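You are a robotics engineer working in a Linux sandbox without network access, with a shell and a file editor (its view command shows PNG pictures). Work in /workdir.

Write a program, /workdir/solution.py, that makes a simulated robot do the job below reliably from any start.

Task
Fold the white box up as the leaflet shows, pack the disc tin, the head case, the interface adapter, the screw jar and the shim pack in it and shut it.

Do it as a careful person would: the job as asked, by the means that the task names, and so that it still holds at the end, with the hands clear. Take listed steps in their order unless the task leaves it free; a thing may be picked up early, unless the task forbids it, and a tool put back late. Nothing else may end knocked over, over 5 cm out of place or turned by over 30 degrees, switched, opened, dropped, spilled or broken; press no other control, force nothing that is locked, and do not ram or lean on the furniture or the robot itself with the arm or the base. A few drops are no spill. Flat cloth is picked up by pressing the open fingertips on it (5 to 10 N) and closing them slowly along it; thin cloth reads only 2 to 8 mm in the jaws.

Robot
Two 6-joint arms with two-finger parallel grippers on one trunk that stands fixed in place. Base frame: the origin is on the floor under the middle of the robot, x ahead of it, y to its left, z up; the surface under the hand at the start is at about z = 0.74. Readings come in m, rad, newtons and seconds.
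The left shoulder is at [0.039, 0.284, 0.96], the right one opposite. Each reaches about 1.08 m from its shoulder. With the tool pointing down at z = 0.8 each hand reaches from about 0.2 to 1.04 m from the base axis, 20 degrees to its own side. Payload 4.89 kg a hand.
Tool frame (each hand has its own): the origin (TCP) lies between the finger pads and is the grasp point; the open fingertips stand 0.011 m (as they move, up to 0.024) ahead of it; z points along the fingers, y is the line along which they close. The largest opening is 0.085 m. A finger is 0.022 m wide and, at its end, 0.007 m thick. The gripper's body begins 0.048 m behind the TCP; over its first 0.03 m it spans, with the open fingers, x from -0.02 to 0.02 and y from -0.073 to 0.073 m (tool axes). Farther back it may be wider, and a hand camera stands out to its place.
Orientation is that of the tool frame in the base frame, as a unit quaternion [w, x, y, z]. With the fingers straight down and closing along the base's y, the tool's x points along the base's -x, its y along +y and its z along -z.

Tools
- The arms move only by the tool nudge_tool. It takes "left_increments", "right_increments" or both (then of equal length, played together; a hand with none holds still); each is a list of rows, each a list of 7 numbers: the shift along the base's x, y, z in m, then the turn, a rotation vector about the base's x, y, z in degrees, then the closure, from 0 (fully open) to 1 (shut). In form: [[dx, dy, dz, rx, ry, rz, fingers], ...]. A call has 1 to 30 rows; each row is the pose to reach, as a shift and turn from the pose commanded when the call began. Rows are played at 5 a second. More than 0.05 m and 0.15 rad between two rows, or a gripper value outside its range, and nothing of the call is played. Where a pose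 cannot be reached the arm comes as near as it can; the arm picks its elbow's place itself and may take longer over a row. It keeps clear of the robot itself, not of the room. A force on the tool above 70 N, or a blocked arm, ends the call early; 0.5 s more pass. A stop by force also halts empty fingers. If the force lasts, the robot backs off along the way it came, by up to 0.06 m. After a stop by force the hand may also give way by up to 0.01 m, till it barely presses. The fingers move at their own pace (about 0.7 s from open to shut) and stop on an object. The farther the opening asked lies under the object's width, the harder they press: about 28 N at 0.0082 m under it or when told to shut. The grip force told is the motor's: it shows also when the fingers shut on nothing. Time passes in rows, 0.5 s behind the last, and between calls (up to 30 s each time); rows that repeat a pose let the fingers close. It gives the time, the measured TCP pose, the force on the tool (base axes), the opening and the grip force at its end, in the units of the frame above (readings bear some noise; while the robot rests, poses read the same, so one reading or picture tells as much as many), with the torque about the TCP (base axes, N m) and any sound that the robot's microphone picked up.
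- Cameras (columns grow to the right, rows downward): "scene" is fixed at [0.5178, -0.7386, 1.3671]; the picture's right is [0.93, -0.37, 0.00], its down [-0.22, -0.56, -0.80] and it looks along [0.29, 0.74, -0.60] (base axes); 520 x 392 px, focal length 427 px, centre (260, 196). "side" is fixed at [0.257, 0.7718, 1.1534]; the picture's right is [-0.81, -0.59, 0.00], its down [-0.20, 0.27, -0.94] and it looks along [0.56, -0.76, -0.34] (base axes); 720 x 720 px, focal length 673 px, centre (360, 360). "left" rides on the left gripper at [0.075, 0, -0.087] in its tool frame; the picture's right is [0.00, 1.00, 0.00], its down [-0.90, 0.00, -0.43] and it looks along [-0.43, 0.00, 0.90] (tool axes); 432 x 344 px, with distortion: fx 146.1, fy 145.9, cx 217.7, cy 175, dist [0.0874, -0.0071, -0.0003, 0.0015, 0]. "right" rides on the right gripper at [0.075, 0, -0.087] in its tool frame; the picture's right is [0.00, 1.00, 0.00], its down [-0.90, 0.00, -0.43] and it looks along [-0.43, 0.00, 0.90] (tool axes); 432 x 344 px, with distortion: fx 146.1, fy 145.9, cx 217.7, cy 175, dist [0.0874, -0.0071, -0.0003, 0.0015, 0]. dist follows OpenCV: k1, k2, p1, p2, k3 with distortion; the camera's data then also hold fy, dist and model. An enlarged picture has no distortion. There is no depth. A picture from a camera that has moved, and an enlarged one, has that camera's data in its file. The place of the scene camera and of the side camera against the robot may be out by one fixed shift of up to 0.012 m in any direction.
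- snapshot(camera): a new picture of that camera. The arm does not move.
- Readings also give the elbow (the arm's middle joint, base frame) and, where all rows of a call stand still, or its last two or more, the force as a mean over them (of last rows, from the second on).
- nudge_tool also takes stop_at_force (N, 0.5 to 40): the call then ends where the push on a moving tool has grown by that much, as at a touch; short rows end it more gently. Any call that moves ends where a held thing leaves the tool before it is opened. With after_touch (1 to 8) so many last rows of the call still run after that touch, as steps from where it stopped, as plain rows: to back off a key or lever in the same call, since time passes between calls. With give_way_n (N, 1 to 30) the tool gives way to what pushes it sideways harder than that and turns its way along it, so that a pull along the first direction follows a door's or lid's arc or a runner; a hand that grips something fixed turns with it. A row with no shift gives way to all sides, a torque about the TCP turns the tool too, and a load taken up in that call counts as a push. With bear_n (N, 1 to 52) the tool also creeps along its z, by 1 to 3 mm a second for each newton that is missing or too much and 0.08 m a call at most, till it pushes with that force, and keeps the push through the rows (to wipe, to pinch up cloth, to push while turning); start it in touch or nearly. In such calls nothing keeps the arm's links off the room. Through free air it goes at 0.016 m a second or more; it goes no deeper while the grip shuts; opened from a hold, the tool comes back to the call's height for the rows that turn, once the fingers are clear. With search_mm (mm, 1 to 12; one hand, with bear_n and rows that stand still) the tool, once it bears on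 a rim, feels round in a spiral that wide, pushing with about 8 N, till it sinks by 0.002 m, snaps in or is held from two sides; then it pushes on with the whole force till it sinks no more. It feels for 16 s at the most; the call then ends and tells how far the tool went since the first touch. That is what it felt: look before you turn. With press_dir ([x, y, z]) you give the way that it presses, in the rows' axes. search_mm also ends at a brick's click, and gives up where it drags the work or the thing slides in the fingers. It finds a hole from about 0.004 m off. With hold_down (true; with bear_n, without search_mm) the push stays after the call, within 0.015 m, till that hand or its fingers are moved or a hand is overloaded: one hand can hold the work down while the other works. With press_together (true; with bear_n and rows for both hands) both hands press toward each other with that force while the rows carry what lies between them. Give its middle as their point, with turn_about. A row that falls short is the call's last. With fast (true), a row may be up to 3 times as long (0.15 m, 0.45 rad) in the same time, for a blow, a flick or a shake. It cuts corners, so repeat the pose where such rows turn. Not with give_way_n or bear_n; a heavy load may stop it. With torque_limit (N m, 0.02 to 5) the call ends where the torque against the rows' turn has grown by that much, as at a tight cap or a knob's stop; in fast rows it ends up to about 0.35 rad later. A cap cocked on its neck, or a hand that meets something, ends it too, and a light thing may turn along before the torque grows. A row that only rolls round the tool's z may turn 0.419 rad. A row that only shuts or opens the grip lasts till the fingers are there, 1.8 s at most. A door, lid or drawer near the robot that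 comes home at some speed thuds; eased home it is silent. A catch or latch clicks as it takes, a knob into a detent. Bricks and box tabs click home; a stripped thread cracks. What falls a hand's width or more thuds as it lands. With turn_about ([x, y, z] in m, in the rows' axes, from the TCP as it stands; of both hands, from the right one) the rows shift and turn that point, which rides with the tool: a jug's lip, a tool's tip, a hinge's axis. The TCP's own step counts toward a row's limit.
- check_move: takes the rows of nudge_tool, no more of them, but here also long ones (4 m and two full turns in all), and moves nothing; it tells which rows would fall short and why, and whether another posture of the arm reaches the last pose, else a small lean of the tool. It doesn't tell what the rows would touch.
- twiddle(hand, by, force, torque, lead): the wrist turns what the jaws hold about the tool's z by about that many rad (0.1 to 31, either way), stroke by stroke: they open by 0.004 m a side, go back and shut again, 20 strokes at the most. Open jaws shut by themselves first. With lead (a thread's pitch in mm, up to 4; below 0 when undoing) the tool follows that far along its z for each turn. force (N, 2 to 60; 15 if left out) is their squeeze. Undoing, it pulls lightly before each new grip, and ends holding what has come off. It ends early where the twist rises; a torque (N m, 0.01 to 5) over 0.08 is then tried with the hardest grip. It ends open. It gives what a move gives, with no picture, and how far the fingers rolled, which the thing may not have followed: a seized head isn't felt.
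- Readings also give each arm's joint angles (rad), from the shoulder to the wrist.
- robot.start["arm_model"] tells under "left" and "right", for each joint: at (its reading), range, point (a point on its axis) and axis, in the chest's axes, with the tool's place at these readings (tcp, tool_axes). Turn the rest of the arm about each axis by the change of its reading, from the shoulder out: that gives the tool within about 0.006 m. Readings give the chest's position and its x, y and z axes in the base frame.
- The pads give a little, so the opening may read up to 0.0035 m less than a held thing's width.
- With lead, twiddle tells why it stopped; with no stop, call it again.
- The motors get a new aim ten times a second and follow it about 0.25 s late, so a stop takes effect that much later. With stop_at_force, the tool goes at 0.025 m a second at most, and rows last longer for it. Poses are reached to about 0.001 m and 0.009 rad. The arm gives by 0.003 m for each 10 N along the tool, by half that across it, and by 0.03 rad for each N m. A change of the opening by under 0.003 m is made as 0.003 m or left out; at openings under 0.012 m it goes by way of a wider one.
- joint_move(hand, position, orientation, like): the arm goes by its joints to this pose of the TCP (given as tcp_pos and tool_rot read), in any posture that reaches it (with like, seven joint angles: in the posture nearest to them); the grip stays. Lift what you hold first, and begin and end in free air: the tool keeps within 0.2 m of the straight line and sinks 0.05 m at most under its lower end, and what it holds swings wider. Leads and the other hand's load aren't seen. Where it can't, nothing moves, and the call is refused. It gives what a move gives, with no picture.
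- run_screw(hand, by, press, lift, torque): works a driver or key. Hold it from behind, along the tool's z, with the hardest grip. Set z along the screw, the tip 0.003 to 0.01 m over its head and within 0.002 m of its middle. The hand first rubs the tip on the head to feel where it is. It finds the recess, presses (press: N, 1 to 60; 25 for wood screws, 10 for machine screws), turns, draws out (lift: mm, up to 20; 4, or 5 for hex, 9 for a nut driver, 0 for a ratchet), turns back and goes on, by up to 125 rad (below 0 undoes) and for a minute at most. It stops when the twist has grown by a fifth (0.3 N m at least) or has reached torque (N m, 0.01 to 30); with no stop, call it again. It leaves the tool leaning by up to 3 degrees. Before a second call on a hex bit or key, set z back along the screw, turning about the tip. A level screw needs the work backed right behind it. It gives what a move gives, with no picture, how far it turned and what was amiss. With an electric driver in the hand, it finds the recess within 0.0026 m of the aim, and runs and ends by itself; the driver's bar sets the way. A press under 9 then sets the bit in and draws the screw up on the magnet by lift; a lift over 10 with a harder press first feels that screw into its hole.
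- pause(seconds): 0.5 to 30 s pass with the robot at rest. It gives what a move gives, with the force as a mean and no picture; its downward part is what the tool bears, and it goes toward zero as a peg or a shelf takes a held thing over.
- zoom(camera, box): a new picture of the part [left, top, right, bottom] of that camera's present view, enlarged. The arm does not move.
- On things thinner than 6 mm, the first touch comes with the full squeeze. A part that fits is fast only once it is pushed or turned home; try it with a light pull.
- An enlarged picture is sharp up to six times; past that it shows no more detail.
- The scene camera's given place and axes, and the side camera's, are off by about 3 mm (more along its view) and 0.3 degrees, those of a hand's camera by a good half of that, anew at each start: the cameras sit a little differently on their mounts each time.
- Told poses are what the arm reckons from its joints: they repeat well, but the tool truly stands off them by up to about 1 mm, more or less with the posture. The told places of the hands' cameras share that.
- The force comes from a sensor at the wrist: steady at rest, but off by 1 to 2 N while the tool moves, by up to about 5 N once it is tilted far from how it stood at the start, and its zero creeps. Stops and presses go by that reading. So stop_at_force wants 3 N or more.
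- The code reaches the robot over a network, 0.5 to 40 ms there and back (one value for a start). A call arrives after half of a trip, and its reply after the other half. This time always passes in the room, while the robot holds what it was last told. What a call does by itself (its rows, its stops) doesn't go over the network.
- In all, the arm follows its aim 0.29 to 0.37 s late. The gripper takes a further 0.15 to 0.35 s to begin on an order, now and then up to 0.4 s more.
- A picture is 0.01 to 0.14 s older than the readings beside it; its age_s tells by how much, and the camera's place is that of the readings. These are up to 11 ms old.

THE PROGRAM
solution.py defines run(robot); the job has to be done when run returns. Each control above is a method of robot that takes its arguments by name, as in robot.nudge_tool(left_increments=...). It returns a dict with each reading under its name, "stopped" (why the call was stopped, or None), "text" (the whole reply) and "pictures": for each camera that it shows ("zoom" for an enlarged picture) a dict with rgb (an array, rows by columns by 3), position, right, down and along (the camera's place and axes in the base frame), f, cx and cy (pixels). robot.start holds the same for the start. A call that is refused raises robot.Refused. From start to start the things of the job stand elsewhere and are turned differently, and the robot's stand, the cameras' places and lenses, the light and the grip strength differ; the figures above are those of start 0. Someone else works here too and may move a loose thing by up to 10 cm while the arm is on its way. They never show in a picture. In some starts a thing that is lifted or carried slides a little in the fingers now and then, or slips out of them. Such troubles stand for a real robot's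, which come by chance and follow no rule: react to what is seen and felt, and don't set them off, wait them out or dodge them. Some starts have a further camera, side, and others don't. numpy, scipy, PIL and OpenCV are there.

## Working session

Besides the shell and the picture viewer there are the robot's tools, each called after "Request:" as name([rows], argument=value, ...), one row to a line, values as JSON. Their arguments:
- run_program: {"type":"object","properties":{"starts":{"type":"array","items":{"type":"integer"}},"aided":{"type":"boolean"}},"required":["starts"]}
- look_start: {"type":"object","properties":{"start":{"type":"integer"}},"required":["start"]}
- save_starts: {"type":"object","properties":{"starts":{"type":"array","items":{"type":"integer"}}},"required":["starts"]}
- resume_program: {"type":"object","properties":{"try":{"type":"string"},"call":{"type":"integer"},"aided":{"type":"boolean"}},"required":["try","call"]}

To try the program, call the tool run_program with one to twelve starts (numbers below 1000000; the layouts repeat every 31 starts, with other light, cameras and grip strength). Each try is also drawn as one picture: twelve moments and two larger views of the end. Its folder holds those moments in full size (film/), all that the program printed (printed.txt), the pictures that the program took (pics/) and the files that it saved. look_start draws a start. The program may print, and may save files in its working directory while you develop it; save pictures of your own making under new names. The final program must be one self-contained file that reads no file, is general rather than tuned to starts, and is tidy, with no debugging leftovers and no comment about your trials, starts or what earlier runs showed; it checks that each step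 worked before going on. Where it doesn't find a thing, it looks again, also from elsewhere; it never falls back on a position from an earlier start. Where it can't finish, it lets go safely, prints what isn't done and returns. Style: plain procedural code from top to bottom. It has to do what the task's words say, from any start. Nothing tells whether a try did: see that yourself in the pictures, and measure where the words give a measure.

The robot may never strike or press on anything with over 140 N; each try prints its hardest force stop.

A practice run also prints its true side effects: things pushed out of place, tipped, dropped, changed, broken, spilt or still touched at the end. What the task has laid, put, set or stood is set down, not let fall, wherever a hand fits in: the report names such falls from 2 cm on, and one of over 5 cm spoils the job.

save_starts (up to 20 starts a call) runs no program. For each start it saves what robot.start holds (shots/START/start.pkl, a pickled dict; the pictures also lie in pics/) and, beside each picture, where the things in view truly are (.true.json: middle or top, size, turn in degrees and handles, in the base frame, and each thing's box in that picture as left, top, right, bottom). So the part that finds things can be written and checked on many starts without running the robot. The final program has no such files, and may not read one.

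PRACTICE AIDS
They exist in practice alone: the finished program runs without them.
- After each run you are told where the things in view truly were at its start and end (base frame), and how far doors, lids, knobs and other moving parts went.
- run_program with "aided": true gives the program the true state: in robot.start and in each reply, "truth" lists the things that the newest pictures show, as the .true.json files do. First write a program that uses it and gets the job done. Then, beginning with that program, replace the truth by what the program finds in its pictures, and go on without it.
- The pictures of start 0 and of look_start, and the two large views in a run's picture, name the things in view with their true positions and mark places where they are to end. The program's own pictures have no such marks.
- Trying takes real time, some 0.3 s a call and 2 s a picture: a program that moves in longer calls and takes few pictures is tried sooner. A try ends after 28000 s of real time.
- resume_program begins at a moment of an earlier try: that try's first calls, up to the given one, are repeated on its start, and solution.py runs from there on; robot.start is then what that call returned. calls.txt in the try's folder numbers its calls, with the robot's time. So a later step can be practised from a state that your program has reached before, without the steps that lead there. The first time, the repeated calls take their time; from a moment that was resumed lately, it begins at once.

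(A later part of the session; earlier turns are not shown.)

Request:
run_program(starts=[12401,12403,12405,12408,12410,12412,12414,12418,12421,12424,12426,12429])

```text
start 12401: the program ran to its end; ended at 749 s after 442 calls; force stops 0; side effects: none; picture: runs/068_start12401/film.png
truly, at the start (base frame, m): white box middle [0.762, -0.059, 0.741], turned -4.0 degrees; disc tin middle [0.851, 0.344, 0.748], turned -104.0 degrees; white box inside top [0.762, -0.057, 0.743], turned -4.0 degrees; head case middle [0.949, 0.269, 0.749], turned 97.0 degrees; interface adapter middle [0.648, -0.348, 0.748], turned -95.0 degrees; screw jar middle [0.916, -0.324, 0.75], turned 75.0 degrees; shim pack middle [0.614, -0.242, 0.748], turned 46.0 degrees; white box left lid wing middle [0.676, 0.146, 0.741], turned to 0.0 degrees (shut 90.0, open 0.0); white box lid flap middle [0.782, 0.227, 0.741], turned to 0.0 degrees (shut 90.0, open 0.0); white box lid middle [0.775, 0.137, 0.741], turned to 0.0 degrees (shut 90.0, open 0.0); white box left back ear middle [0.659, 0.048, 0.741], turned to 0.0 degrees (shut 90.0, open 0.0); white box back wall middle [0.769, 0.041, 0.741], turned to -0.0 degrees (shut 90.0, open 0.0); white box inner wall middle [0.752, -0.214, 0.741], turned to 0.0 degrees (shut 90.0, open 0.0); white box right lid wing middle [0.876, 0.133, 0.741], turned to 0.0 degrees (shut 90.0, open 0.0); white box wall top middle [0.754, -0.187, 0.741], turned to -0.0 degrees (shut 90.0, open 0.0); white box left front ear middle [0.645, -0.154, 0.741], turned to -0.0 degrees (shut 90.0, open 0.0)
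truly, at the end (base frame, m): white box middle [0.7, -0.008, 0.741], turned -1.0 degrees; disc tin middle [0.665, -0.032, 0.751], turned -11.0 degrees; white box inside top [0.7, -0.006, 0.743], turned -1.0 degrees; head case middle [0.74, -0.042, 0.752], turned 178.0 degrees; interface adapter middle [0.751, 0.014, 0.751], turned -91.0 degrees; screw jar middle [0.655, 0.021, 0.753], turned 159.0 degrees; shim pack middle [0.703, 0.016, 0.751], turned 90.0 degrees; white box left front ear middle [0.642, -0.08, 0.766], turned to 89.6 degrees (shut 90.0, open 0.0); white box wall top middle [0.699, -0.082, 0.79], turned to 90.4 degrees (shut 90.0, open 0.0); white box front wall middle [0.699, -0.085, 0.766], turned to 89.4 degrees (shut 90.0, open 0.0); white box left back ear middle [0.642, 0.063, 0.766], turned to 96.0 degrees (shut 90.0, open 0.0); white box inner wall middle [0.699, -0.078, 0.766], turned to 88.7 degrees (shut 90.0, open 0.0); white box lid flap middle [0.699, -0.072, 0.765], turned to 97.1 degrees (shut 90.0, open 0.0); white box back wall middle [0.702, 0.068, 0.766], turned to 90.7 degrees (shut 90.0, open 0.0); white box right front ear middle [0.757, -0.082, 0.766], turned to 89.6 degrees (shut 90.0, open 0.0)
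truly, parts that move: white box left lid wing turns from 90 (shut) to 0 (open) degrees: 0 at the start, -7.8 to 94.1 on the way, 87.8 at the end; white box lid flap turns from 90 (shut) to 0 (open) degrees: 0 at the start, 0 to 164.1 on the way, 97.1 at the end; white box lid turns from 90 (shut) to 0 (open) degrees: 0 at the start, -1.6 to 91.3 on the way, 91.3 at the end; white box left back ear turns from 90 (shut) to 0 (open) degrees: 0 at the start, -5.2 to 164.5 on the way, 96 at the end; white box back wall turns from 90 (shut) to 0 (open) degrees: -0 at the start, -1 to 90.7 on the way, 90.7 at the end; white box inner wall turns from 90 (shut) to 0 (open) degrees: 0 at the start, -0.2 to 108.5 on the way, 88.7 at the end; white box right lid wing turns from 90 (shut) to 0 (open) degrees: 0 at the start, -1.3 to 91.5 on the way, 87.7 at the end; white box wall top turns from 90 (shut) to 0 (open) degrees: -0 at the start, -0.1 to 124 on the way, 90.4 at the end

start 12403: the program ran to its end; ended at 781 s after 464 calls; force stops 0; side effects: none; picture: runs/068_start12403/film.png
truly, at the start (base frame, m): white box middle [0.789, -0.121, 0.741], turned -6.0 degrees; disc tin middle [0.686, 0.206, 0.748], turned 25.0 degrees; white box inside top [0.789, -0.119, 0.743], turned -6.0 degrees; head case middle [0.726, 0.353, 0.749], turned 10.0 degrees; interface adapter middle [0.993, -0.347, 0.748], turned 63.0 degrees; screw jar middle [0.792, -0.378, 0.75], turned -8.0 degrees; shim pack middle [0.735, -0.331, 0.748], turned 148.0 degrees; white box left lid wing middle [0.711, 0.088, 0.741], turned to 0.0 degrees (shut 90.0, open 0.0); white box left front ear middle [0.668, -0.21, 0.741], turned to -0.0 degrees (shut 90.0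, open 0.0); white box left back ear middle [0.69, -0.009, 0.741], turned to 0.0 degrees (shut 90.0, open 0.0); white box lid flap middle [0.821, 0.165, 0.741], turned to 0.0 degrees (shut 90.0, open 0.0); white box lid middle [0.811, 0.074, 0.741], turned to 0.0 degrees (shut 90.0, open 0.0); white box inner wall middle [0.772, -0.275, 0.741], turned to 0.0 degrees (shut 90.0, open 0.0); white box wall top middle [0.775, -0.248, 0.741], turned to -0.0 degrees (shut 90.0, open 0.0); white box front wall middle [0.778, -0.221, 0.741], turned to -0.0 degrees (shut 90.0, open 0.0); white box back wall middle [0.8, -0.021, 0.741], turned to -0.0 degrees (shut 90.0, open 0.0)
truly, at the end (base frame, m): white box middle [0.7, -0.003, 0.741], turned 0.0 degrees; disc tin middle [0.664, -0.026, 0.751], turned 135.0 degrees; white box inside top [0.7, -0.001, 0.743], turned 0.0 degrees; head case middle [0.738, -0.034, 0.752], turned 180.0 degrees; interface adapter middle [0.748, 0.023, 0.751], turned 90.0 degrees; screw jar middle [0.653, 0.024, 0.753], turned 79.0 degrees; shim pack middle [0.701, 0.024, 0.751], turned -90.0 degrees; white box left front ear middle [0.643, -0.076, 0.766], turned to 89.6 degrees (shut 90.0, open 0.0); white box wall top middle [0.7, -0.076, 0.79], turned to 88.2 degrees (shut 90.0, open 0.0); white box left back ear middle [0.641, 0.067, 0.766], turned to 96.8 degrees (shut 90.0, open 0.0); white box front wall middle [0.7, -0.08, 0.766], turned to 89.4 degrees (shut 90.0, open 0.0); white box back wall middle [0.701, 0.074, 0.766], turned to 90.7 degrees (shut 90.0, open 0.0); white box inner wall middle [0.7, -0.073, 0.766], turned to 91.0 degrees (shut 90.0, open 0.0); white box lid flap middle [0.7, -0.067, 0.765], turned to 96.8 degrees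 (shut 90.0, open 0.0); white box right front ear middle [0.757, -0.077, 0.766], turned to 89.6 degrees (shut 90.0, open 0.0)
truly, parts that move: white box left lid wing turns from 90 (shut) to 0 (open) degrees: 0 at the start, -7.3 to 93.8 on the way, 87.8 at the end; white box left front ear turns from 90 (shut) to 0 (open) degrees: -0 at the start, -3.8 to 148.6 on the way, 89.6 at the end; white box left back ear turns from 90 (shut) to 0 (open) degrees: 0 at the start, -3.8 to 166 on the way, 96.8 at the end; white box lid flap turns from 90 (shut) to 0 (open) degrees: 0 at the start, 0 to 163.6 on the way, 96.8 at the end; white box lid turns from 90 (shut) to 0 (open) degrees: 0 at the start, -1.4 to 91.6 on the way, 91.6 at the end; white box inner wall turns from 90 (shut) to 0 (open) degrees: 0 at the start, 0 to 105.9 on the way, 91 at the end; white box wall top turns from 90 (shut) to 0 (open) degrees: -0 at the start, -0 to 119 on the way, 88.2 at the end; white box front wall turns from 90 (shut) to 0 (open) degrees: -0 at the start, -0 to 90.1 on the way, 89.4 at the end

start 12405: the program ran to its end; ended at 735 s after 461 calls; force stops 0; side effects: none; picture: runs/068_start12405/film.png
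truly, at the start (base frame, m): white box middle [0.806, -0.135, 0.741], turned 19.0 degrees; disc tin middle [0.856, 0.188, 0.748], turned 14.0 degrees; white box inside top [0.805, -0.133, 0.743], turned 19.0 degrees; head case middle [0.861, 0.297, 0.749], turned 61.0 degrees; interface adapter middle [0.643, -0.375, 0.748], turned 125.0 degrees; screw jar middle [0.64, -0.307, 0.75], turned -81.0 degrees; shim pack middle [0.865, -0.379, 0.748], turned 164.0 degrees; white box lid flap middle [0.712, 0.136, 0.741], turned to 0.0 degrees (shut 90.0, open 0.0); white box lid middle [0.741, 0.05, 0.741], turned to 0.0 degrees (shut 90.0, open 0.0); white box left lid wing middle [0.646, 0.02, 0.741], turned to 0.0 degrees (shut 90.0, open 0.0); white box right lid wing middle [0.835, 0.086, 0.741], turned to 0.0 degrees (shut 90.0, open 0.0); white box left front ear middle [0.735, -0.268, 0.741], turned to -0.0 degrees (shut 90.0, open 0.0); white box back wall middle [0.773, -0.04, 0.741], turned to -0.0 degrees (shut 90.0, open 0.0); white box left back ear middle [0.669, -0.077, 0.741], turned to 0.0 degrees (shut 90.0, open 0.0); white box inner wall middle [0.857, -0.282, 0.741], turned to 0.0 degrees (shut 90.0, open 0.0); white box right back ear middle [0.877, -0.004, 0.741], turned to 0.0 degrees (shut 90.0, open 0.0)
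truly, at the end (base frame, m): white box middle [0.698, -0.006, 0.741], turned 0.0 degrees; disc tin middle [0.663, -0.03, 0.751], turned 122.0 degrees; white box inside top [0.698, -0.004, 0.743], turned 0.0 degrees; head case middle [0.738, -0.036, 0.752], turned 179.0 degrees; interface adapter middle [0.748, 0.016, 0.751], turned -89.0 degrees; screw jar middle [0.652, 0.02, 0.753], turned -1.0 degrees; shim pack middle [0.699, 0.018, 0.751], turned -89.0 degrees; white box left front ear middle [0.641, -0.079, 0.765], turned to 89.6 degrees (shut 90.0, open 0.0); white box wall top middle [0.698, -0.079, 0.79], turned to 90.1 degrees (shut 90.0, open 0.0); white box left back ear middle [0.638, 0.064, 0.765], turned to 96.5 degrees (shut 90.0, open 0.0); white box front wall middle [0.698, -0.082, 0.766], turned to 89.4 degrees (shut 90.0, open 0.0); white box inner wall middle [0.698, -0.075, 0.766], turned to 89.1 degrees (shut 90.0, open 0.0); white box back wall middle [0.698, 0.071, 0.766], turned to 90.7 degrees (shut 90.0, open 0.0); white box lid flap middle [0.698, -0.069, 0.764], turned to 96.9 degrees (shut 90.0, open 0.0); white box right front ear middle [0.756, -0.079, 0.766], turned to 89.6 degrees (shut 90.0, open 0.0)
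truly, parts that move: white box lid flap turns from 90 (shut) to 0 (open) degrees: 0 at the start, 0 to 163.8 on the way, 96.9 at the end; white box lid turns from 90 (shut) to 0 (open) degrees: 0 at the start, -1.6 to 91.7 on the way, 91.7 at the end; white box left lid wing turns from 90 (shut) to 0 (open) degrees: 0 at the start, -7.6 to 95.3 on the way, 87.8 at the end; white box right lid wing turns from 90 (shut) to 0 (open) degrees: 0 at the start, -1.3 to 93.2 on the way, 87.8 at the end; white box left front ear turns from 90 (shut) to 0 (open) degrees: -0 at the start, -2.8 to 146.7 on the way, 89.6 at the end; white box back wall turns from 90 (shut) to 0 (open) degrees: -0 at the start, -1 to 90.7 on the way, 90.7 at the end; white box left back ear turns from 90 (shut) to 0 (open) degrees: 0 at the start, -2.8 to 165.3 on the way, 96.5 at the end; white box inner wall turns from 90 (shut) to 0 (open) degrees: 0 at the start, 0 to 109.1 on the way, 89.1 at the end

start 12408: the program ran to its end; ended at 746 s after 451 calls; force stops 0; side effects: none; picture: runs/068_start12408/film.png
truly, at the start (base frame, m): white box middle [0.767, -0.06, 0.741], turned -14.0 degrees; disc tin middle [0.687, 0.351, 0.748], turned 140.0 degrees; white box inside top [0.767, -0.058, 0.743], turned -14.0 degrees; head case middle [0.877, 0.428, 0.749], turned -38.0 degrees; interface adapter middle [1.01, -0.269, 0.748], turned 13.0 degrees; screw jar middle [1.004, -0.186, 0.75], turned -167.0 degrees; shim pack middle [0.683, -0.369, 0.748], turned -22.0 degrees; white box inner wall middle [0.729, -0.21, 0.741], turned to 0.0 degrees (shut 90.0, open 0.0); white box wall top middle [0.736, -0.184, 0.741], turned to -0.0 degrees (shut 90.0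, open 0.0); white box left lid wing middle [0.718, 0.158, 0.741], turned to 0.0 degrees (shut 90.0, open 0.0); white box front wall middle [0.742, -0.158, 0.741], turned to -0.0 degrees (shut 90.0, open 0.0); white box left front ear middle [0.635, -0.132, 0.741], turned to -0.0 degrees (shut 90.0, open 0.0); white box right front ear middle [0.849, -0.186, 0.741], turned to -0.0 degrees (shut 90.0, open 0.0); white box lid flap middle [0.837, 0.219, 0.741], turned to 0.0 degrees (shut 90.0, open 0.0); white box left back ear middle [0.684, 0.064, 0.741], turned to 0.0 degrees (shut 90.0, open 0.0); white box lid middle [0.815, 0.131, 0.741], turned to 0.0 degrees (shut 90.0, open 0.0)
truly, at the end (base frame, m): white box middle [0.704, -0.011, 0.741], turned -2.0 degrees; disc tin middle [0.669, -0.035, 0.751], turned -123.0 degrees; white box inside top [0.704, -0.009, 0.743], turned -2.0 degrees; head case middle [0.743, -0.045, 0.752], turned -2.0 degrees; interface adapter middle [0.753, 0.014, 0.751], turned 88.0 degrees; screw jar middle [0.659, 0.017, 0.753], turned -109.0 degrees; shim pack middle [0.707, 0.013, 0.751], turned 88.0 degrees; white box left front ear middle [0.644, -0.083, 0.766], turned to 89.6 degrees (shut 90.0, open 0.0); white box wall top middle [0.702, -0.085, 0.79], turned to 89.8 degrees (shut 90.0, open 0.0); white box front wall middle [0.702, -0.088, 0.766], turned to 89.4 degrees (shut 90.0, open 0.0); white box left back ear middle [0.647, 0.061, 0.766], turned to 96.1 degrees (shut 90.0, open 0.0); white box inner wall middle [0.702, -0.081, 0.766], turned to 89.4 degrees (shut 90.0, open 0.0); white box lid flap middle [0.702, -0.075, 0.764], turned to 96.4 degrees (shut 90.0, open 0.0); white box back wall middle [0.706,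 0.065, 0.766], turned to 90.7 degrees (shut 90.0, open 0.0); white box right front ear middle [0.759, -0.086, 0.766], turned to 89.6 degrees (shut 90.0, open 0.0)
truly, parts that move: white box inner wall turns from 90 (shut) to 0 (open) degrees: 0 at the start, 0 to 109.3 on the way, 89.4 at the end; white box wall top turns from 90 (shut) to 0 (open) degrees: -0 at the start, -0 to 122.8 on the way, 89.8 at the end; white box left lid wing turns from 90 (shut) to 0 (open) degrees: 0 at the start, -7.6 to 93.5 on the way, 87.8 at the end; white box front wall turns from 90 (shut) to 0 (open) degrees: -0 at the start, -0 to 90.5 on the way, 89.4 at the end; white box left front ear turns from 90 (shut) to 0 (open) degrees: -0 at the start, -6 to 145.2 on the way, 89.6 at the end; white box right front ear turns from 90 (shut) to 0 (open) degrees: -0 at the start, -3 to 146.6 on the way, 89.6 at the end; white box lid flap turns from 90 (shut) to 0 (open) degrees: 0 at the start, -0.1 to 162.8 on the way, 96.4 at the end; white box left back ear turns from 90 (shut) to 0 (open) degrees: 0 at the start, -6 to 164.4 on the way, 96.1 at the end

start 12410: the program ran to its end; ended at 823 s after 489 calls; force stops 0; side effects: none; picture: runs/068_start12410/film.png
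truly, at the start (base frame, m): white box middle [0.789, -0.015, 0.741], turned -2.0 degrees; disc tin middle [0.635, 0.149, 0.748], turned -11.0 degrees; white box inside top [0.789, -0.013, 0.743], turned -2.0 degrees; head case middle [0.64, 0.286, 0.749], turned 156.0 degrees; interface adapter middle [0.611, 0.033, 0.748], turned -19.0 degrees; screw jar middle [0.968, -0.31, 0.75], turned 14.0 degrees; shim pack middle [0.664, -0.222, 0.748], turned -147.0 degrees; white box left lid wing middle [0.695, 0.187, 0.741], turned to 0.0 degrees (shut 90.0, open 0.0); white box lid flap middle [0.798, 0.272, 0.741], turned to 0.0 degrees (shut 90.0, open 0.0); white box lid middle [0.795, 0.181, 0.741], turned to 0.0 degrees (shut 90.0, open 0.0); white box left back ear middle [0.682, 0.088, 0.741], turned to 0.0 degrees (shut 90.0, open 0.0); white box left front ear middle [0.676, -0.114, 0.741], turned to -0.0 degrees (shut 90.0, open 0.0); white box back wall middle [0.792, 0.086, 0.741], turned to -0.0 degrees (shut 90.0, open 0.0); white box inner wall middle [0.785, -0.17, 0.741], turned to 0.0 degrees (shut 90.0, open 0.0); white box right lid wing middle [0.895, 0.181, 0.741], turned to 0.0 degrees (shut 90.0, open 0.0); white box wall top middle [0.786, -0.143, 0.741], turned to -0.0 degrees (shut 90.0, open 0.0)
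truly, at the end (base frame, m): white box middle [0.699, -0.002, 0.741], turned 0.0 degrees; disc tin middle [0.666, -0.026, 0.751], turned 105.0 degrees; white box inside top [0.699, 0.0, 0.743], turned 0.0 degrees; head case middle [0.739, -0.034, 0.752], turned 180.0 degrees; interface adapter middle [0.749, 0.024, 0.751], turned 90.0 degrees; screw jar middle [0.654, 0.024, 0.753], turned 98.0 degrees; shim pack middle [0.701, 0.021, 0.751], turned -90.0 degrees; white box left front ear middle [0.642, -0.075, 0.766], turned to 89.6 degrees (shut 90.0, open 0.0); white box wall top middle [0.699, -0.075, 0.79], turned to 90.1 degrees (shut 90.0, open 0.0); white box left back ear middle [0.64, 0.069, 0.765], turned to 95.6 degrees (shut 90.0, open 0.0); white box front wall middle [0.699, -0.079, 0.766], turned to 89.4 degrees (shut 90.0, open 0.0); white box back wall middle [0.699, 0.075, 0.766], turned to 90.7 degrees (shut 90.0, open 0.0); white box inner wall middle [0.699, -0.071, 0.766], turned to 89.0 degrees (shut 90.0, open 0.0); white box lid flap middle [0.699, -0.065, 0.763], turned to 96.5 degrees (shut 90.0, open 0.0); white box right front ear middle [0.757, -0.075, 0.766], turned to 89.6 degrees (shut 90.0, open 0.0)
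truly, parts that move: white box left lid wing turns from 90 (shut) to 0 (open) degrees: 0 at the start, -7.7 to 95 on the way, 87.8 at the end; white box lid flap turns from 90 (shut) to 0 (open) degrees: 0 at the start, 0 to 163.2 on the way, 96.5 at the end; white box lid turns from 90 (shut) to 0 (open) degrees: 0 at the start, -1.3 to 92 on the way, 92 at the end; white box left back ear turns from 90 (shut) to 0 (open) degrees: 0 at the start, -3.7 to 163.9 on the way, 95.6 at the end; white box left front ear turns from 90 (shut) to 0 (open) degrees: -0 at the start, -3.7 to 146.6 on the way, 89.6 at the end; white box back wall turns from 90 (shut) to 0 (open) degrees: -0 at the start, -1.1 to 90.7 on the way, 90.7 at the end; white box inner wall turns from 90 (shut) to 0 (open) degrees: 0 at the start, 0 to 109.9 on the way, 89 at the end; white box right lid wing turns from 90 (shut) to 0 (open) degrees: 0 at the start, -1.3 to 91.7 on the way, 87.8 at the end

start 12412: the program ran to its end; ended at 749 s after 445 calls; force stops 0; side effects: none; picture: runs/068_start12412/film.png
truly, at the start (base frame, m): white box middle [0.786, -0.057, 0.741], turned -31.0 degrees; disc tin middle [0.697, 0.185, 0.748], turned 119.0 degrees; white box inside top [0.786, -0.055, 0.743], turned -31.0 degrees; head case middle [0.945, 0.287, 0.749], turned 38.0 degrees; interface adapter middle [0.714, -0.333, 0.748], turned -61.0 degrees; screw jar middle [0.917, -0.423, 0.75], turned -4.0 degrees; shim pack middle [0.833, -0.345, 0.748], turned 82.0 degrees; white box left back ear middle [0.742, 0.086, 0.741], turned to 0.0 degrees (shut 90.0, open 0.0); white box left lid wing middle [0.801, 0.166, 0.741], turned to 0.0 degrees (shut 90.0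, open 0.0); white box left side middle [0.69, 0.0, 0.741], turned to 0.0 degrees (shut 90.0, open 0.0); white box left front ear middle [0.638, -0.088, 0.741], turned to -0.0 degrees (shut 90.0, open 0.0); white box back wall middle [0.837, 0.03, 0.741], turned to -0.0 degrees (shut 90.0, open 0.0); white box lid middle [0.886, 0.112, 0.741], turned to 0.0 degrees (shut 90.0, open 0.0); white box lid flap middle [0.932, 0.19, 0.741], turned to 0.0 degrees (shut 90.0, open 0.0)
truly, at the end (base frame, m): white box middle [0.699, -0.005, 0.741], turned 0.0 degrees; disc tin middle [0.666, -0.03, 0.751], turned -129.0 degrees; white box inside top [0.699, -0.004, 0.743], turned 0.0 degrees; head case middle [0.739, -0.039, 0.752], turned 179.0 degrees; interface adapter middle [0.747, 0.019, 0.751], turned 90.0 degrees; screw jar middle [0.653, 0.019, 0.753], turned 86.0 degrees; shim pack middle [0.701, 0.019, 0.751], turned 90.0 degrees; white box left front ear middle [0.642, -0.079, 0.766], turned to 89.6 degrees (shut 90.0, open 0.0); white box wall top middle [0.699, -0.079, 0.79], turned to 90.2 degrees (shut 90.0, open 0.0); white box left back ear middle [0.64, 0.065, 0.766], turned to 96.6 degrees (shut 90.0, open 0.0); white box front wall middle [0.699, -0.082, 0.766], turned to 89.4 degrees (shut 90.0, open 0.0); white box inner wall middle [0.699, -0.075, 0.766], turned to 88.9 degrees (shut 90.0, open 0.0); white box back wall middle [0.699, 0.071, 0.766], turned to 90.7 degrees (shut 90.0, open 0.0); white box lid flap middle [0.699, -0.069, 0.763], turned to 96.9 degrees (shut 90.0, open 0.0); white box right front ear middle [0.757, -0.079, 0.766], turned to 89.6 degrees (shut 90.0, open 0.0)
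truly, parts that move: white box left back ear turns from 90 (shut) to 0 (open) degrees: 0 at the start, -3.8 to 165.6 on the way, 96.6 at the end; white box left lid wing turns from 90 (shut) to 0 (open) degrees: 0 at the start, -7.4 to 93.7 on the way, 87.8 at the end; white box left side turns from 90 (shut) to 0 (open) degrees: 0 at the start, 0 to 136.3 on the way, 89.9 at the end; white box left front ear turns from 90 (shut) to 0 (open) degrees: -0 at the start, -3.8 to 147.6 on the way, 89.6 at the end; white box back wall turns from 90 (shut) to 0 (open) degrees: -0 at the start, -0.8 to 90.7 on the way, 90.7 at the end; white box lid turns from 90 (shut) to 0 (open) degrees: 0 at the start, -1.4 to 92 on the way, 92 at the end; white box lid flap turns from 90 (shut) to 0 (open) degrees: 0 at the start, -0.1 to 163.7 on the way, 96.9 at the end; white box inner wall turns from 90 (shut) to 0 (open) degrees: 0 at the start, 0 to 109 on the way, 88.9 at the end

start 12414: the program ran to its end; ended at 797 s after 457 calls; force stops 0; side effects: none; picture: runs/068_start12414/film.png
truly, at the start (base frame, m): white box middle [0.809, -0.04, 0.741], turned 1.0 degrees; disc tin middle [0.789, 0.373, 0.748], turned -34.0 degrees; white box inside top [0.809, -0.038, 0.743], turned 1.0 degrees; head case middle [1.079, 0.225, 0.749], turned 159.0 degrees; interface adapter middle [0.678, -0.301, 0.748], turned 153.0 degrees; screw jar middle [0.636, -0.204, 0.75], turned 128.0 degrees; shim pack middle [0.629, -0.119, 0.748], turned 124.0 degrees; white box left front ear middle [0.701, -0.144, 0.741], turned to -0.0 degrees (shut 90.0, open 0.0); white box inner wall middle [0.812, -0.195, 0.741], turned to 0.0 degrees (shut 90.0,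 open 0.0); white box wall top middle [0.812, -0.168, 0.741], turned to -0.0 degrees (shut 90.0, open 0.0); white box front wall middle [0.811, -0.14, 0.741], turned to -0.0 degrees (shut 90.0, open 0.0); white box lid flap middle [0.802, 0.248, 0.741], turned to 0.0 degrees (shut 90.0, open 0.0); white box left side middle [0.698, -0.042, 0.741], turned to 0.0 degrees (shut 90.0, open 0.0); white box left lid wing middle [0.704, 0.157, 0.741], turned to 0.0 degrees (shut 90.0, open 0.0); white box lid middle [0.805, 0.157, 0.741], turned to 0.0 degrees (shut 90.0, open 0.0); white box right front ear middle [0.922, -0.14, 0.741], turned to -0.0 degrees (shut 90.0, open 0.0)
truly, at the end (base frame, m): white box middle [0.698, -0.007, 0.741], turned 0.0 degrees; disc tin middle [0.663, -0.031, 0.751], turned 59.0 degrees; white box inside top [0.698, -0.005, 0.743], turned 0.0 degrees; head case middle [0.737, -0.038, 0.752], turned -1.0 degrees; interface adapter middle [0.746, 0.015, 0.751], turned -90.0 degrees; screw jar middle [0.651, 0.021, 0.753], turned -169.0 degrees; shim pack middle [0.699, 0.019, 0.751], turned -90.0 degrees; white box left front ear middle [0.641, -0.081, 0.766], turned to 89.6 degrees (shut 90.0, open 0.0); white box wall top middle [0.698, -0.081, 0.79], turned to 90.2 degrees (shut 90.0, open 0.0); white box front wall middle [0.698, -0.084, 0.766], turned to 89.4 degrees (shut 90.0, open 0.0); white box left back ear middle [0.638, 0.063, 0.766], turned to 96.2 degrees (shut 90.0, open 0.0); white box inner wall middle [0.698, -0.077, 0.766], turned to 88.9 degrees (shut 90.0, open 0.0); white box back wall middle [0.698, 0.069, 0.766], turned to 90.7 degrees (shut 90.0, open 0.0); white box lid flap middle [0.698, -0.071, 0.764],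 turned to 97.6 degrees (shut 90.0, open 0.0); white box right front ear middle [0.755, -0.08, 0.766], turned to 89.6 degrees (shut 90.0, open 0.0)
truly, parts that move: white box left front ear turns from 90 (shut) to 0 (open) degrees: -0 at the start, -4.9 to 149 on the way, 89.6 at the end; white box inner wall turns from 90 (shut) to 0 (open) degrees: 0 at the start, -0.1 to 108.8 on the way, 88.9 at the end; white box wall top turns from 90 (shut) to 0 (open) degrees: -0 at the start, -0.1 to 126.4 on the way, 90.2 at the end; white box front wall turns from 90 (shut) to 0 (open) degrees: -0 at the start, -0 to 89.9 on the way, 89.4 at the end; white box lid flap turns from 90 (shut) to 0 (open) degrees: 0 at the start, 0 to 165 on the way, 97.6 at the end; white box left side turns from 90 (shut) to 0 (open) degrees: 0 at the start, 0 to 136.9 on the way, 89.7 at the end; white box left lid wing turns from 90 (shut) to 0 (open) degrees: 0 at the start, -7.6 to 93.1 on the way, 87.8 at the end; white box lid turns from 90 (shut) to 0 (open) degrees: 0 at the start, -1.4 to 91.6 on the way, 91.6 at the end

start 12418: the program ran to its end; ended at 752 s after 450 calls; force stops 0; side effects: none; picture: runs/068_start12418/film.png
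truly, at the start (base frame, m): white box middle [0.752, -0.113, 0.741], turned -9.0 degrees; disc tin middle [0.692, 0.337, 0.748], turned 54.0 degrees; white box inside top [0.752, -0.111, 0.743], turned -9.0 degrees; head case middle [0.629, 0.065, 0.749], turned 32.0 degrees; interface adapter middle [0.934, -0.258, 0.748], turned 69.0 degrees; screw jar middle [0.703, -0.369, 0.75], turned 75.0 degrees; shim pack middle [1.062, -0.312, 0.748], turned 128.0 degrees; white box left lid wing middle [0.684, 0.1, 0.741], turned to 0.0 degrees (shut 90.0, open 0.0); white box left front ear middle [0.627, -0.197, 0.741], turned to -0.0 degrees (shut 90.0, open 0.0); white box left back ear middle [0.658, 0.003, 0.741], turned to 0.0 degrees (shut 90.0, open 0.0); white box inner wall middle [0.728, -0.266, 0.741], turned to 0.0 degrees (shut 90.0, open 0.0); white box wall top middle [0.732, -0.239, 0.741], turned to -0.0 degrees (shut 90.0, open 0.0); white box lid middle [0.782, 0.081, 0.741], turned to 0.0 degrees (shut 90.0, open 0.0); white box front wall middle [0.737, -0.212, 0.741], turned to -0.0 degrees (shut 90.0, open 0.0); white box lid flap middle [0.796, 0.171, 0.741], turned to 0.0 degrees (shut 90.0, open 0.0); white box back wall middle [0.768, -0.013, 0.741], turned to -0.0 degrees (shut 90.0, open 0.0)
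truly, at the end (base frame, m): white box middle [0.697, 0.001, 0.741], turned 0.0 degrees; disc tin middle [0.661, -0.023, 0.751], turned 154.0 degrees; white box inside top [0.697, 0.003, 0.743], turned 0.0 degrees; head case middle [0.735, -0.032, 0.752], turned 179.0 degrees; interface adapter middle [0.745, 0.027, 0.751], turned 91.0 degrees; screw jar middle [0.651, 0.028, 0.753], turned 160.0 degrees; shim pack middle [0.698, 0.025, 0.751], turned 91.0 degrees; white box left back ear middle [0.637, 0.071, 0.766], turned to 95.8 degrees (shut 90.0, open 0.0); white box left front ear middle [0.639, -0.073, 0.766], turned to 89.6 degrees (shut 90.0, open 0.0); white box wall top middle [0.697, -0.073, 0.79], turned to 90.4 degrees (shut 90.0, open 0.0); white box back wall middle [0.697, 0.077, 0.766], turned to 90.7 degrees (shut 90.0, open 0.0); white box front wall middle [0.697, -0.076, 0.766], turned to 89.4 degrees (shut 90.0, open 0.0); white box inner wall middle [0.697, -0.069, 0.766], turned to 88.8 degrees (shut 90.0, open 0.0); white box lid flap middle [0.697, -0.063, 0.765], turned to 97.0 degrees (shut 90.0, open 0.0); white box right front ear middle [0.754, -0.073, 0.766], turned to 89.6 degrees (shut 90.0, open 0.0); white box right back ear middle [0.757, 0.07, 0.766], turned to 97.7 degrees (shut 90.0, open 0.0)
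truly, parts that move: white box left lid wing turns from 90 (shut) to 0 (open) degrees: 0 at the start, -7.1 to 95.1 on the way, 87.8 at the end; white box left front ear turns from 90 (shut) to 0 (open) degrees: -0 at the start, -5.7 to 148.3 on the way, 89.6 at the end; white box left back ear turns from 90 (shut) to 0 (open) degrees: 0 at the start, -5.6 to 164.1 on the way, 95.8 at the end; white box inner wall turns from 90 (shut) to 0 (open) degrees: 0 at the start, 0 to 108 on the way, 88.8 at the end; white box wall top turns from 90 (shut) to 0 (open) degrees: -0 at the start, -0 to 126.5 on the way, 90.4 at the end; white box lid turns from 90 (shut) to 0 (open) degrees: 0 at the start, -1.5 to 91.4 on the way, 91.4 at the end; white box front wall turns from 90 (shut) to 0 (open) degrees: -0 at the start, -0 to 90.3 on the way, 89.4 at the end; white box lid flap turns from 90 (shut) to 0 (open) degrees: 0 at the start, -0.2 to 164 on the way, 97 at the end

start 12421: the program ran to its end; ended at 795 s after 463 calls; force stops 0; side effects: none; picture: runs/068_start12421/film.png
truly, at the start (base frame, m): white box middle [0.82, -0.089, 0.741], turned 19.0 degrees; disc tin middle [0.817, 0.282, 0.748], turned 72.0 degrees; white box inside top [0.819, -0.087, 0.743], turned 19.0 degrees; head case middle [0.691, 0.325, 0.749], turned 49.0 degrees; interface adapter middle [0.682, -0.409, 0.748], turned 148.0 degrees; screw jar middle [0.971, -0.251, 0.75], turned 139.0 degrees; shim pack middle [0.768, -0.347, 0.748], turned 20.0 degrees; white box left front ear middle [0.748, -0.222, 0.741], turned to -0.0 degrees (shut 90.0, open 0.0); white box left side middle [0.715, -0.125, 0.741], turned to 0.0 degrees (shut 90.0, open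 0.0); white box left lid wing middle [0.66, 0.067, 0.741], turned to 0.0 degrees (shut 90.0, open 0.0); white box lid flap middle [0.727, 0.183, 0.741], turned to 0.0 degrees (shut 90.0, open 0.0); white box wall top middle [0.861, -0.21, 0.741], turned to -0.0 degrees (shut 90.0, open 0.0); white box front wall middle [0.852, -0.184, 0.741], turned to -0.0 degrees (shut 90.0, open 0.0); white box inner wall middle [0.87, -0.236, 0.741], turned to 0.0 degrees (shut 90.0, open 0.0); white box left back ear middle [0.683, -0.03, 0.741], turned to 0.0 degrees (shut 90.0, open 0.0); white box lid middle [0.756, 0.097, 0.741], turned to 0.0 degrees (shut 90.0, open 0.0)
truly, at the end (base frame, m): white box middle [0.699, -0.002, 0.741], turned -1.0 degrees; disc tin middle [0.664, -0.027, 0.751], turned 173.0 degrees; white box inside top [0.699, -0.001, 0.743], turned -1.0 degrees; head case middle [0.737, -0.035, 0.752], turned 178.0 degrees; interface adapter middle [0.748, 0.016, 0.751], turned -91.0 degrees; screw jar middle [0.654, 0.024, 0.753], turned -153.0 degrees; shim pack middle [0.701, 0.022, 0.751], turned 89.0 degrees; white box left front ear middle [0.641, -0.075, 0.766], turned to 89.6 degrees (shut 90.0, open 0.0); white box wall top middle [0.698, -0.076, 0.79], turned to 90.1 degrees (shut 90.0, open 0.0); white box left back ear middle [0.641, 0.069, 0.765], turned to 96.7 degrees (shut 90.0, open 0.0); white box front wall middle [0.698, -0.079, 0.766], turned to 89.4 degrees (shut 90.0, open 0.0); white box back wall middle [0.7, 0.074, 0.766], turned to 90.7 degrees (shut 90.0, open 0.0); white box inner wall middle [0.698, -0.072, 0.766], turned to 89.0 degrees (shut 90.0, open 0.0); white box lid flap middle [0.698, -0.066, 0.763], turned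 to 96.5 degrees (shut 90.0, open 0.0); white box right front ear middle [0.755, -0.077, 0.766], turned to 89.6 degrees (shut 90.0, open 0.0)
truly, parts that move: white box left front ear turns from 90 (shut) to 0 (open) degrees: -0 at the start, -5.7 to 146.9 on the way, 89.6 at the end; white box left side turns from 90 (shut) to 0 (open) degrees: 0 at the start, -0.1 to 137.2 on the way, 89.9 at the end; white box left lid wing turns from 90 (shut) to 0 (open) degrees: 0 at the start, -8.1 to 93.1 on the way, 87.8 at the end; white box lid flap turns from 90 (shut) to 0 (open) degrees: 0 at the start, 0 to 163 on the way, 96.5 at the end; white box wall top turns from 90 (shut) to 0 (open) degrees: -0 at the start, -0 to 122.4 on the way, 90.1 at the end; white box front wall turns from 90 (shut) to 0 (open) degrees: -0 at the start, -0 to 90.5 on the way, 89.4 at the end; white box inner wall turns from 90 (shut) to 0 (open) degrees: 0 at the start, 0 to 108.5 on the way, 89 at the end; white box left back ear turns from 90 (shut) to 0 (open) degrees: 0 at the start, -5.6 to 165.4 on the way, 96.7 at the end

start 12424: the program ran to its end; ended at 777 s after 480 calls; force stops 0; side effects: none; picture: runs/068_start12424/film.png
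truly, at the start (base frame, m): white box middle [0.775, -0.029, 0.741], turned -30.0 degrees; disc tin middle [0.917, 0.335, 0.748], turned 20.0 degrees; white box inside top [0.776, -0.028, 0.743], turned -30.0 degrees; head case middle [0.782, 0.332, 0.749], turned -139.0 degrees; interface adapter middle [0.968, -0.374, 0.748], turned -120.0 degrees; screw jar middle [0.71, -0.417, 0.75], turned 123.0 degrees; shim pack middle [1.024, -0.173, 0.748], turned 96.0 degrees; white box inner wall middle [0.698, -0.164, 0.741], turned to 0.0 degrees (shut 90.0, open 0.0); white box wall top middle [0.711, -0.14, 0.741], turned to -0.0 degrees (shut 90.0, open 0.0); white box right front ear middle [0.82, -0.173, 0.741], turned to -0.0 degrees (shut 90.0, open 0.0); white box front wall middle [0.725, -0.117, 0.741], turned to -0.0 degrees (shut 90.0, open 0.0); white box left side middle [0.679, 0.026, 0.741], turned to 0.0 degrees (shut 90.0, open 0.0); white box left back ear middle [0.729, 0.113, 0.741], turned to 0.0 degrees (shut 90.0, open 0.0); white box left front ear middle [0.628, -0.063, 0.741], turned to -0.0 degrees (shut 90.0, open 0.0); white box left lid wing middle [0.787, 0.194, 0.741], turned to 0.0 degrees (shut 90.0, open 0.0); white box right side middle [0.871, -0.084, 0.741], turned to 0.0 degrees (shut 90.0, open 0.0)
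truly, at the end (base frame, m): white box middle [0.703, -0.005, 0.741], turned 0.0 degrees; disc tin middle [0.669, -0.028, 0.751], turned 115.0 degrees; white box inside top [0.703, -0.003, 0.743], turned 0.0 degrees; head case middle [0.743, -0.035, 0.752], turned 0.0 degrees; interface adapter middle [0.752, 0.017, 0.751], turned -90.0 degrees; screw jar middle [0.657, 0.02, 0.753], turned -149.0 degrees; shim pack middle [0.705, 0.018, 0.751], turned 90.0 degrees; white box left front ear middle [0.646, -0.079, 0.766], turned to 89.6 degrees (shut 90.0, open 0.0); white box wall top middle [0.703, -0.078, 0.789], turned to 90.8 degrees (shut 90.0, open 0.0); white box left back ear middle [0.643, 0.065, 0.765], turned to 95.9 degrees (shut 90.0, open 0.0); white box front wall middle [0.703, -0.082, 0.766], turned to 89.4 degrees (shut 90.0, open 0.0); white box inner wall middle [0.703, -0.075, 0.766], turned to 88.4 degrees (shut 90.0, open 0.0); white box back wall middle [0.703, 0.071, 0.766], turned to 90.7 degrees (shut 90.0, open 0.0); white box lid flap middle [0.703, -0.068, 0.763], turned to 96.9 degrees (shut 90.0, open 0.0); white box right front ear middle [0.761, -0.078, 0.766], turned to 89.6 degrees (shut 90.0, open 0.0)
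truly, parts that move: white box inner wall turns from 90 (shut) to 0 (open) degrees: 0 at the start, -0.1 to 109 on the way, 88.4 at the end; white box wall top turns from 90 (shut) to 0 (open) degrees: -0 at the start, -0 to 126.9 on the way, 90.8 at the end; white box right front ear turns from 90 (shut) to 0 (open) degrees: -0 at the start, -5.9 to 147.3 on the way, 89.6 at the end; white box front wall turns from 90 (shut) to 0 (open) degrees: -0 at the start, -0 to 89.9 on the way, 89.4 at the end; white box left side turns from 90 (shut) to 0 (open) degrees: 0 at the start, -0.1 to 137.1 on the way, 90 at the end; white box left back ear turns from 90 (shut) to 0 (open) degrees: 0 at the start, -5.2 to 164.1 on the way, 95.9 at the end; white box left front ear turns from 90 (shut) to 0 (open) degrees: -0 at the start, -5.2 to 148 on the way, 89.6 at the end; white box left lid wing turns from 90 (shut) to 0 (open) degrees: 0 at the start, -7.1 to 95.8 on the way, 87.8 at the end

start 12426: the program ran to its end; ended at 816 s after 468 calls; force stops 0; side effects: none; picture: runs/068_start12426/film.png
truly, at the start (base frame, m): white box middle [0.816, -0.19, 0.741], turned 25.0 degrees; disc tin middle [0.958, 0.242, 0.748], turned -180.0 degrees; white box inside top [0.816, -0.188, 0.743], turned 25.0 degrees; head case middle [0.734, 0.215, 0.749], turned -101.0 degrees; interface adapter middle [0.801, -0.464, 0.748], turned 138.0 degrees; screw jar middle [1.024, -0.166, 0.75], turned -92.0 degrees; shim pack middle [0.906, -0.434, 0.748], turned 12.0 degrees; white box left side middle [0.716, -0.237, 0.741], turned to 0.0 degrees (shut 90.0, open 0.0); white box lid flap middle [0.694, 0.07, 0.741], turned to 0.0 degrees (shut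 90.0, open 0.0); white box left front ear middle [0.76, -0.329, 0.741], turned to -0.0 degrees (shut 90.0, open 0.0); white box left back ear middle [0.674, -0.146, 0.741], turned to 0.0 degrees (shut 90.0, open 0.0); white box left lid wing middle [0.641, -0.052, 0.741], turned to 0.0 degrees (shut 90.0, open 0.0); white box lid middle [0.733, -0.012, 0.741], turned to -0.0 degrees (shut 90.0, open 0.0); white box front wall middle [0.859, -0.281, 0.741], turned to -0.0 degrees (shut 90.0, open 0.0); white box back wall middle [0.773, -0.098, 0.741], turned to -0.0 degrees (shut 90.0, open 0.0); white box wall top middle [0.871, -0.306, 0.741], turned to -0.0 degrees (shut 90.0, open 0.0)
truly, at the end (base frame, m): white box middle [0.751, -0.007, 0.741], turned -1.0 degrees; disc tin middle [0.718, -0.03, 0.751], turned -77.0 degrees; white box inside top [0.751, -0.006, 0.743], turned -1.0 degrees; head case middle [0.792, -0.04, 0.752], turned -2.0 degrees; interface adapter middle [0.8, 0.011, 0.751], turned -90.0 degrees; screw jar middle [0.706, 0.018, 0.753], turned -9.0 degrees; shim pack middle [0.753, 0.017, 0.751], turned 89.0 degrees; white box left front ear middle [0.692, -0.08, 0.766], turned to 89.6 degrees (shut 90.0, open 0.0); white box wall top middle [0.75, -0.081, 0.789], turned to 90.9 degrees (shut 90.0, open 0.0); white box left back ear middle [0.692, 0.064, 0.766], turned to 96.8 degrees (shut 90.0, open 0.0); white box front wall middle [0.75, -0.084, 0.766], turned to 89.4 degrees (shut 90.0, open 0.0); white box inner wall middle [0.75, -0.077, 0.766], turned to 88.3 degrees (shut 90.0, open 0.0); white box lid flap middle [0.75, -0.071, 0.764], turned to 96.6 degrees (shut 90.0, open 0.0); white box back wall middle [0.752, 0.069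, 0.766], turned to 90.7 degrees (shut 90.0, open 0.0)
truly, parts that move: white box left side turns from 90 (shut) to 0 (open) degrees: 0 at the start, 0 to 136.8 on the way, 89.9 at the end; white box lid flap turns from 90 (shut) to 0 (open) degrees: 0 at the start, 0 to 163.2 on the way, 96.6 at the end; white box left front ear turns from 90 (shut) to 0 (open) degrees: -0 at the start, -4.7 to 146.9 on the way, 89.6 at the end; white box left back ear turns from 90 (shut) to 0 (open) degrees: 0 at the start, -4.7 to 165.3 on the way, 96.8 at the end; white box left lid wing turns from 90 (shut) to 0 (open) degrees: 0 at the start, -6.8 to 95.4 on the way, 87.8 at the end; white box lid turns from 90 (shut) to 0 (open) degrees: -0 at the start, -1.5 to 91.8 on the way, 91.8 at the end; white box front wall turns from 90 (shut) to 0 (open) degrees: -0 at the start, -0 to 89.9 on the way, 89.4 at the end; white box back wall turns from 90 (shut) to 0 (open) degrees: -0 at the start, -1 to 90.7 on the way, 90.7 at the end

start 12429: the program ran to its end; ended at 836 s after 505 calls; force stops 0; side effects: none; picture: runs/068_start12429/film.png
truly, at the start (base frame, m): white box middle [0.842, -0.098, 0.741], turned 27.0 degrees; disc tin middle [0.709, 0.296, 0.748], turned -55.0 degrees; white box inside top [0.841, -0.097, 0.743], turned 27.0 degrees; head case middle [0.885, 0.333, 0.749], turned -77.0 degrees; interface adapter middle [0.715, -0.316, 0.748], turned 132.0 degrees; screw jar middle [0.871, -0.371, 0.75], turned -128.0 degrees; shim pack middle [0.698, -0.226, 0.748], turned -84.0 degrees; white box lid flap middle [0.712, 0.158, 0.741], turned to 0.0 degrees (shut 90.0, open 0.0); white box left lid wing middle [0.663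, 0.034, 0.741], turned to 0.0 degrees (shut 90.0, open 0.0); white box lid middle [0.753, 0.077, 0.741], turned to 0.0 degrees (shut 90.0, open 0.0); white box left front ear middle [0.79, -0.24, 0.741], turned to -0.0 degrees (shut 90.0, open 0.0); white box right lid wing middle [0.842, 0.125, 0.741], turned to 0.0 degrees (shut 90.0, open 0.0); white box left back ear middle [0.698, -0.059, 0.741], turned to 0.0 degrees (shut 90.0, open 0.0); white box back wall middle [0.797, -0.008, 0.741], turned to -0.0 degrees (shut 90.0, open 0.0); white box left side middle [0.744, -0.148, 0.741], turned to 0.0 degrees (shut 90.0, open 0.0); white box inner wall middle [0.912, -0.237, 0.741], turned to 0.0 degrees (shut 90.0, open 0.0)
truly, at the end (base frame, m): white box middle [0.752, -0.003, 0.741], turned 0.0 degrees; disc tin middle [0.717, -0.029, 0.751], turned 46.0 degrees; white box inside top [0.752, -0.001, 0.743], turned 0.0 degrees; head case middle [0.782, -0.034, 0.752], turned -1.0 degrees; interface adapter middle [0.8, 0.02, 0.751], turned -90.0 degrees; screw jar middle [0.705, 0.024, 0.753], turned -41.0 degrees; shim pack middle [0.753, 0.023, 0.751], turned -90.0 degrees; white box left front ear middle [0.695, -0.076, 0.766], turned to 89.6 degrees (shut 90.0, open 0.0); white box left back ear middle [0.692, 0.067, 0.766], turned to 96.2 degrees (shut 90.0, open 0.0); white box wall top middle [0.752, -0.076, 0.79], turned to 89.8 degrees (shut 90.0, open 0.0); white box front wall middle [0.752, -0.08, 0.766], turned to 89.4 degrees (shut 90.0, open 0.0); white box back wall middle [0.752, 0.074, 0.766], turned to 90.7 degrees (shut 90.0, open 0.0); white box inner wall middle [0.752, -0.072, 0.766], turned to 89.3 degrees (shut 90.0, open 0.0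)
truly, parts that move: white box lid flap turns from 90 (shut) to 0 (open) degrees: 0 at the start, 0 to 165.5 on the way, 98 at the end; white box left lid wing turns from 90 (shut) to 0 (open) degrees: 0 at the start, -8 to 94 on the way, 87.8 at the end; white box lid turns from 90 (shut) to 0 (open) degrees: 0 at the start, -1.2 to 91.4 on the way, 91.4 at the end; white box left front ear turns from 90 (shut) to 0 (open) degrees: -0 at the start, -6.4 to 148.2 on the way, 89.6 at the end; white box right lid wing turns from 90 (shut) to 0 (open) degrees: 0 at the start, -8 to 92.1 on the way, 87.8 at the end; white box left back ear turns from 90 (shut) to 0 (open) degrees: 0 at the start, -6.4 to 164.5 on the way, 96.2 at the end; white box back wall turns from 90 (shut) to 0 (open) degrees: -0 at the start, -0.9 to 90.7 on the way, 90.7 at the end; white box left side turns from 90 (shut) to 0 (open) degrees: 0 at the start, 0 to 137.6 on the way, 89.7 at the end
```

```bash
cd /workdir && for d in runs/068_start*; do echo "$d: $(wc -c < $d/printed.txt) $(cat $d/printed.txt)"; done; python3 - <<'E'
from PIL import Image
import glob
fs=sorted(glob.glob('/workdir/runs/068_start*/film.png'))
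W=Image.new('RGB',(4*400,3*300))
for i,f in enumerate(fs):
    im=Image.open(f).convert('RGB').crop((54,600,586,1000)).resize((400,300))
    W.paste(im,((i%4)*400,(i//4)*300))
W.save('/workdir/ends68.png')
E
cmp solution.py solution_067.py && echo same
```

```text
runs/068_start12401: 0 
runs/068_start12403: 0 
runs/068_start12405: 0 
runs/068_start12408: 0 
runs/068_start12410: 0 
runs/068_start12412: 0 
runs/068_start12414: 0 
runs/068_start12418: 0 
runs/068_start12421: 0 
runs/068_start12424: 0 
runs/068_start12426: 0 
runs/068_start12429: 0 
same
```

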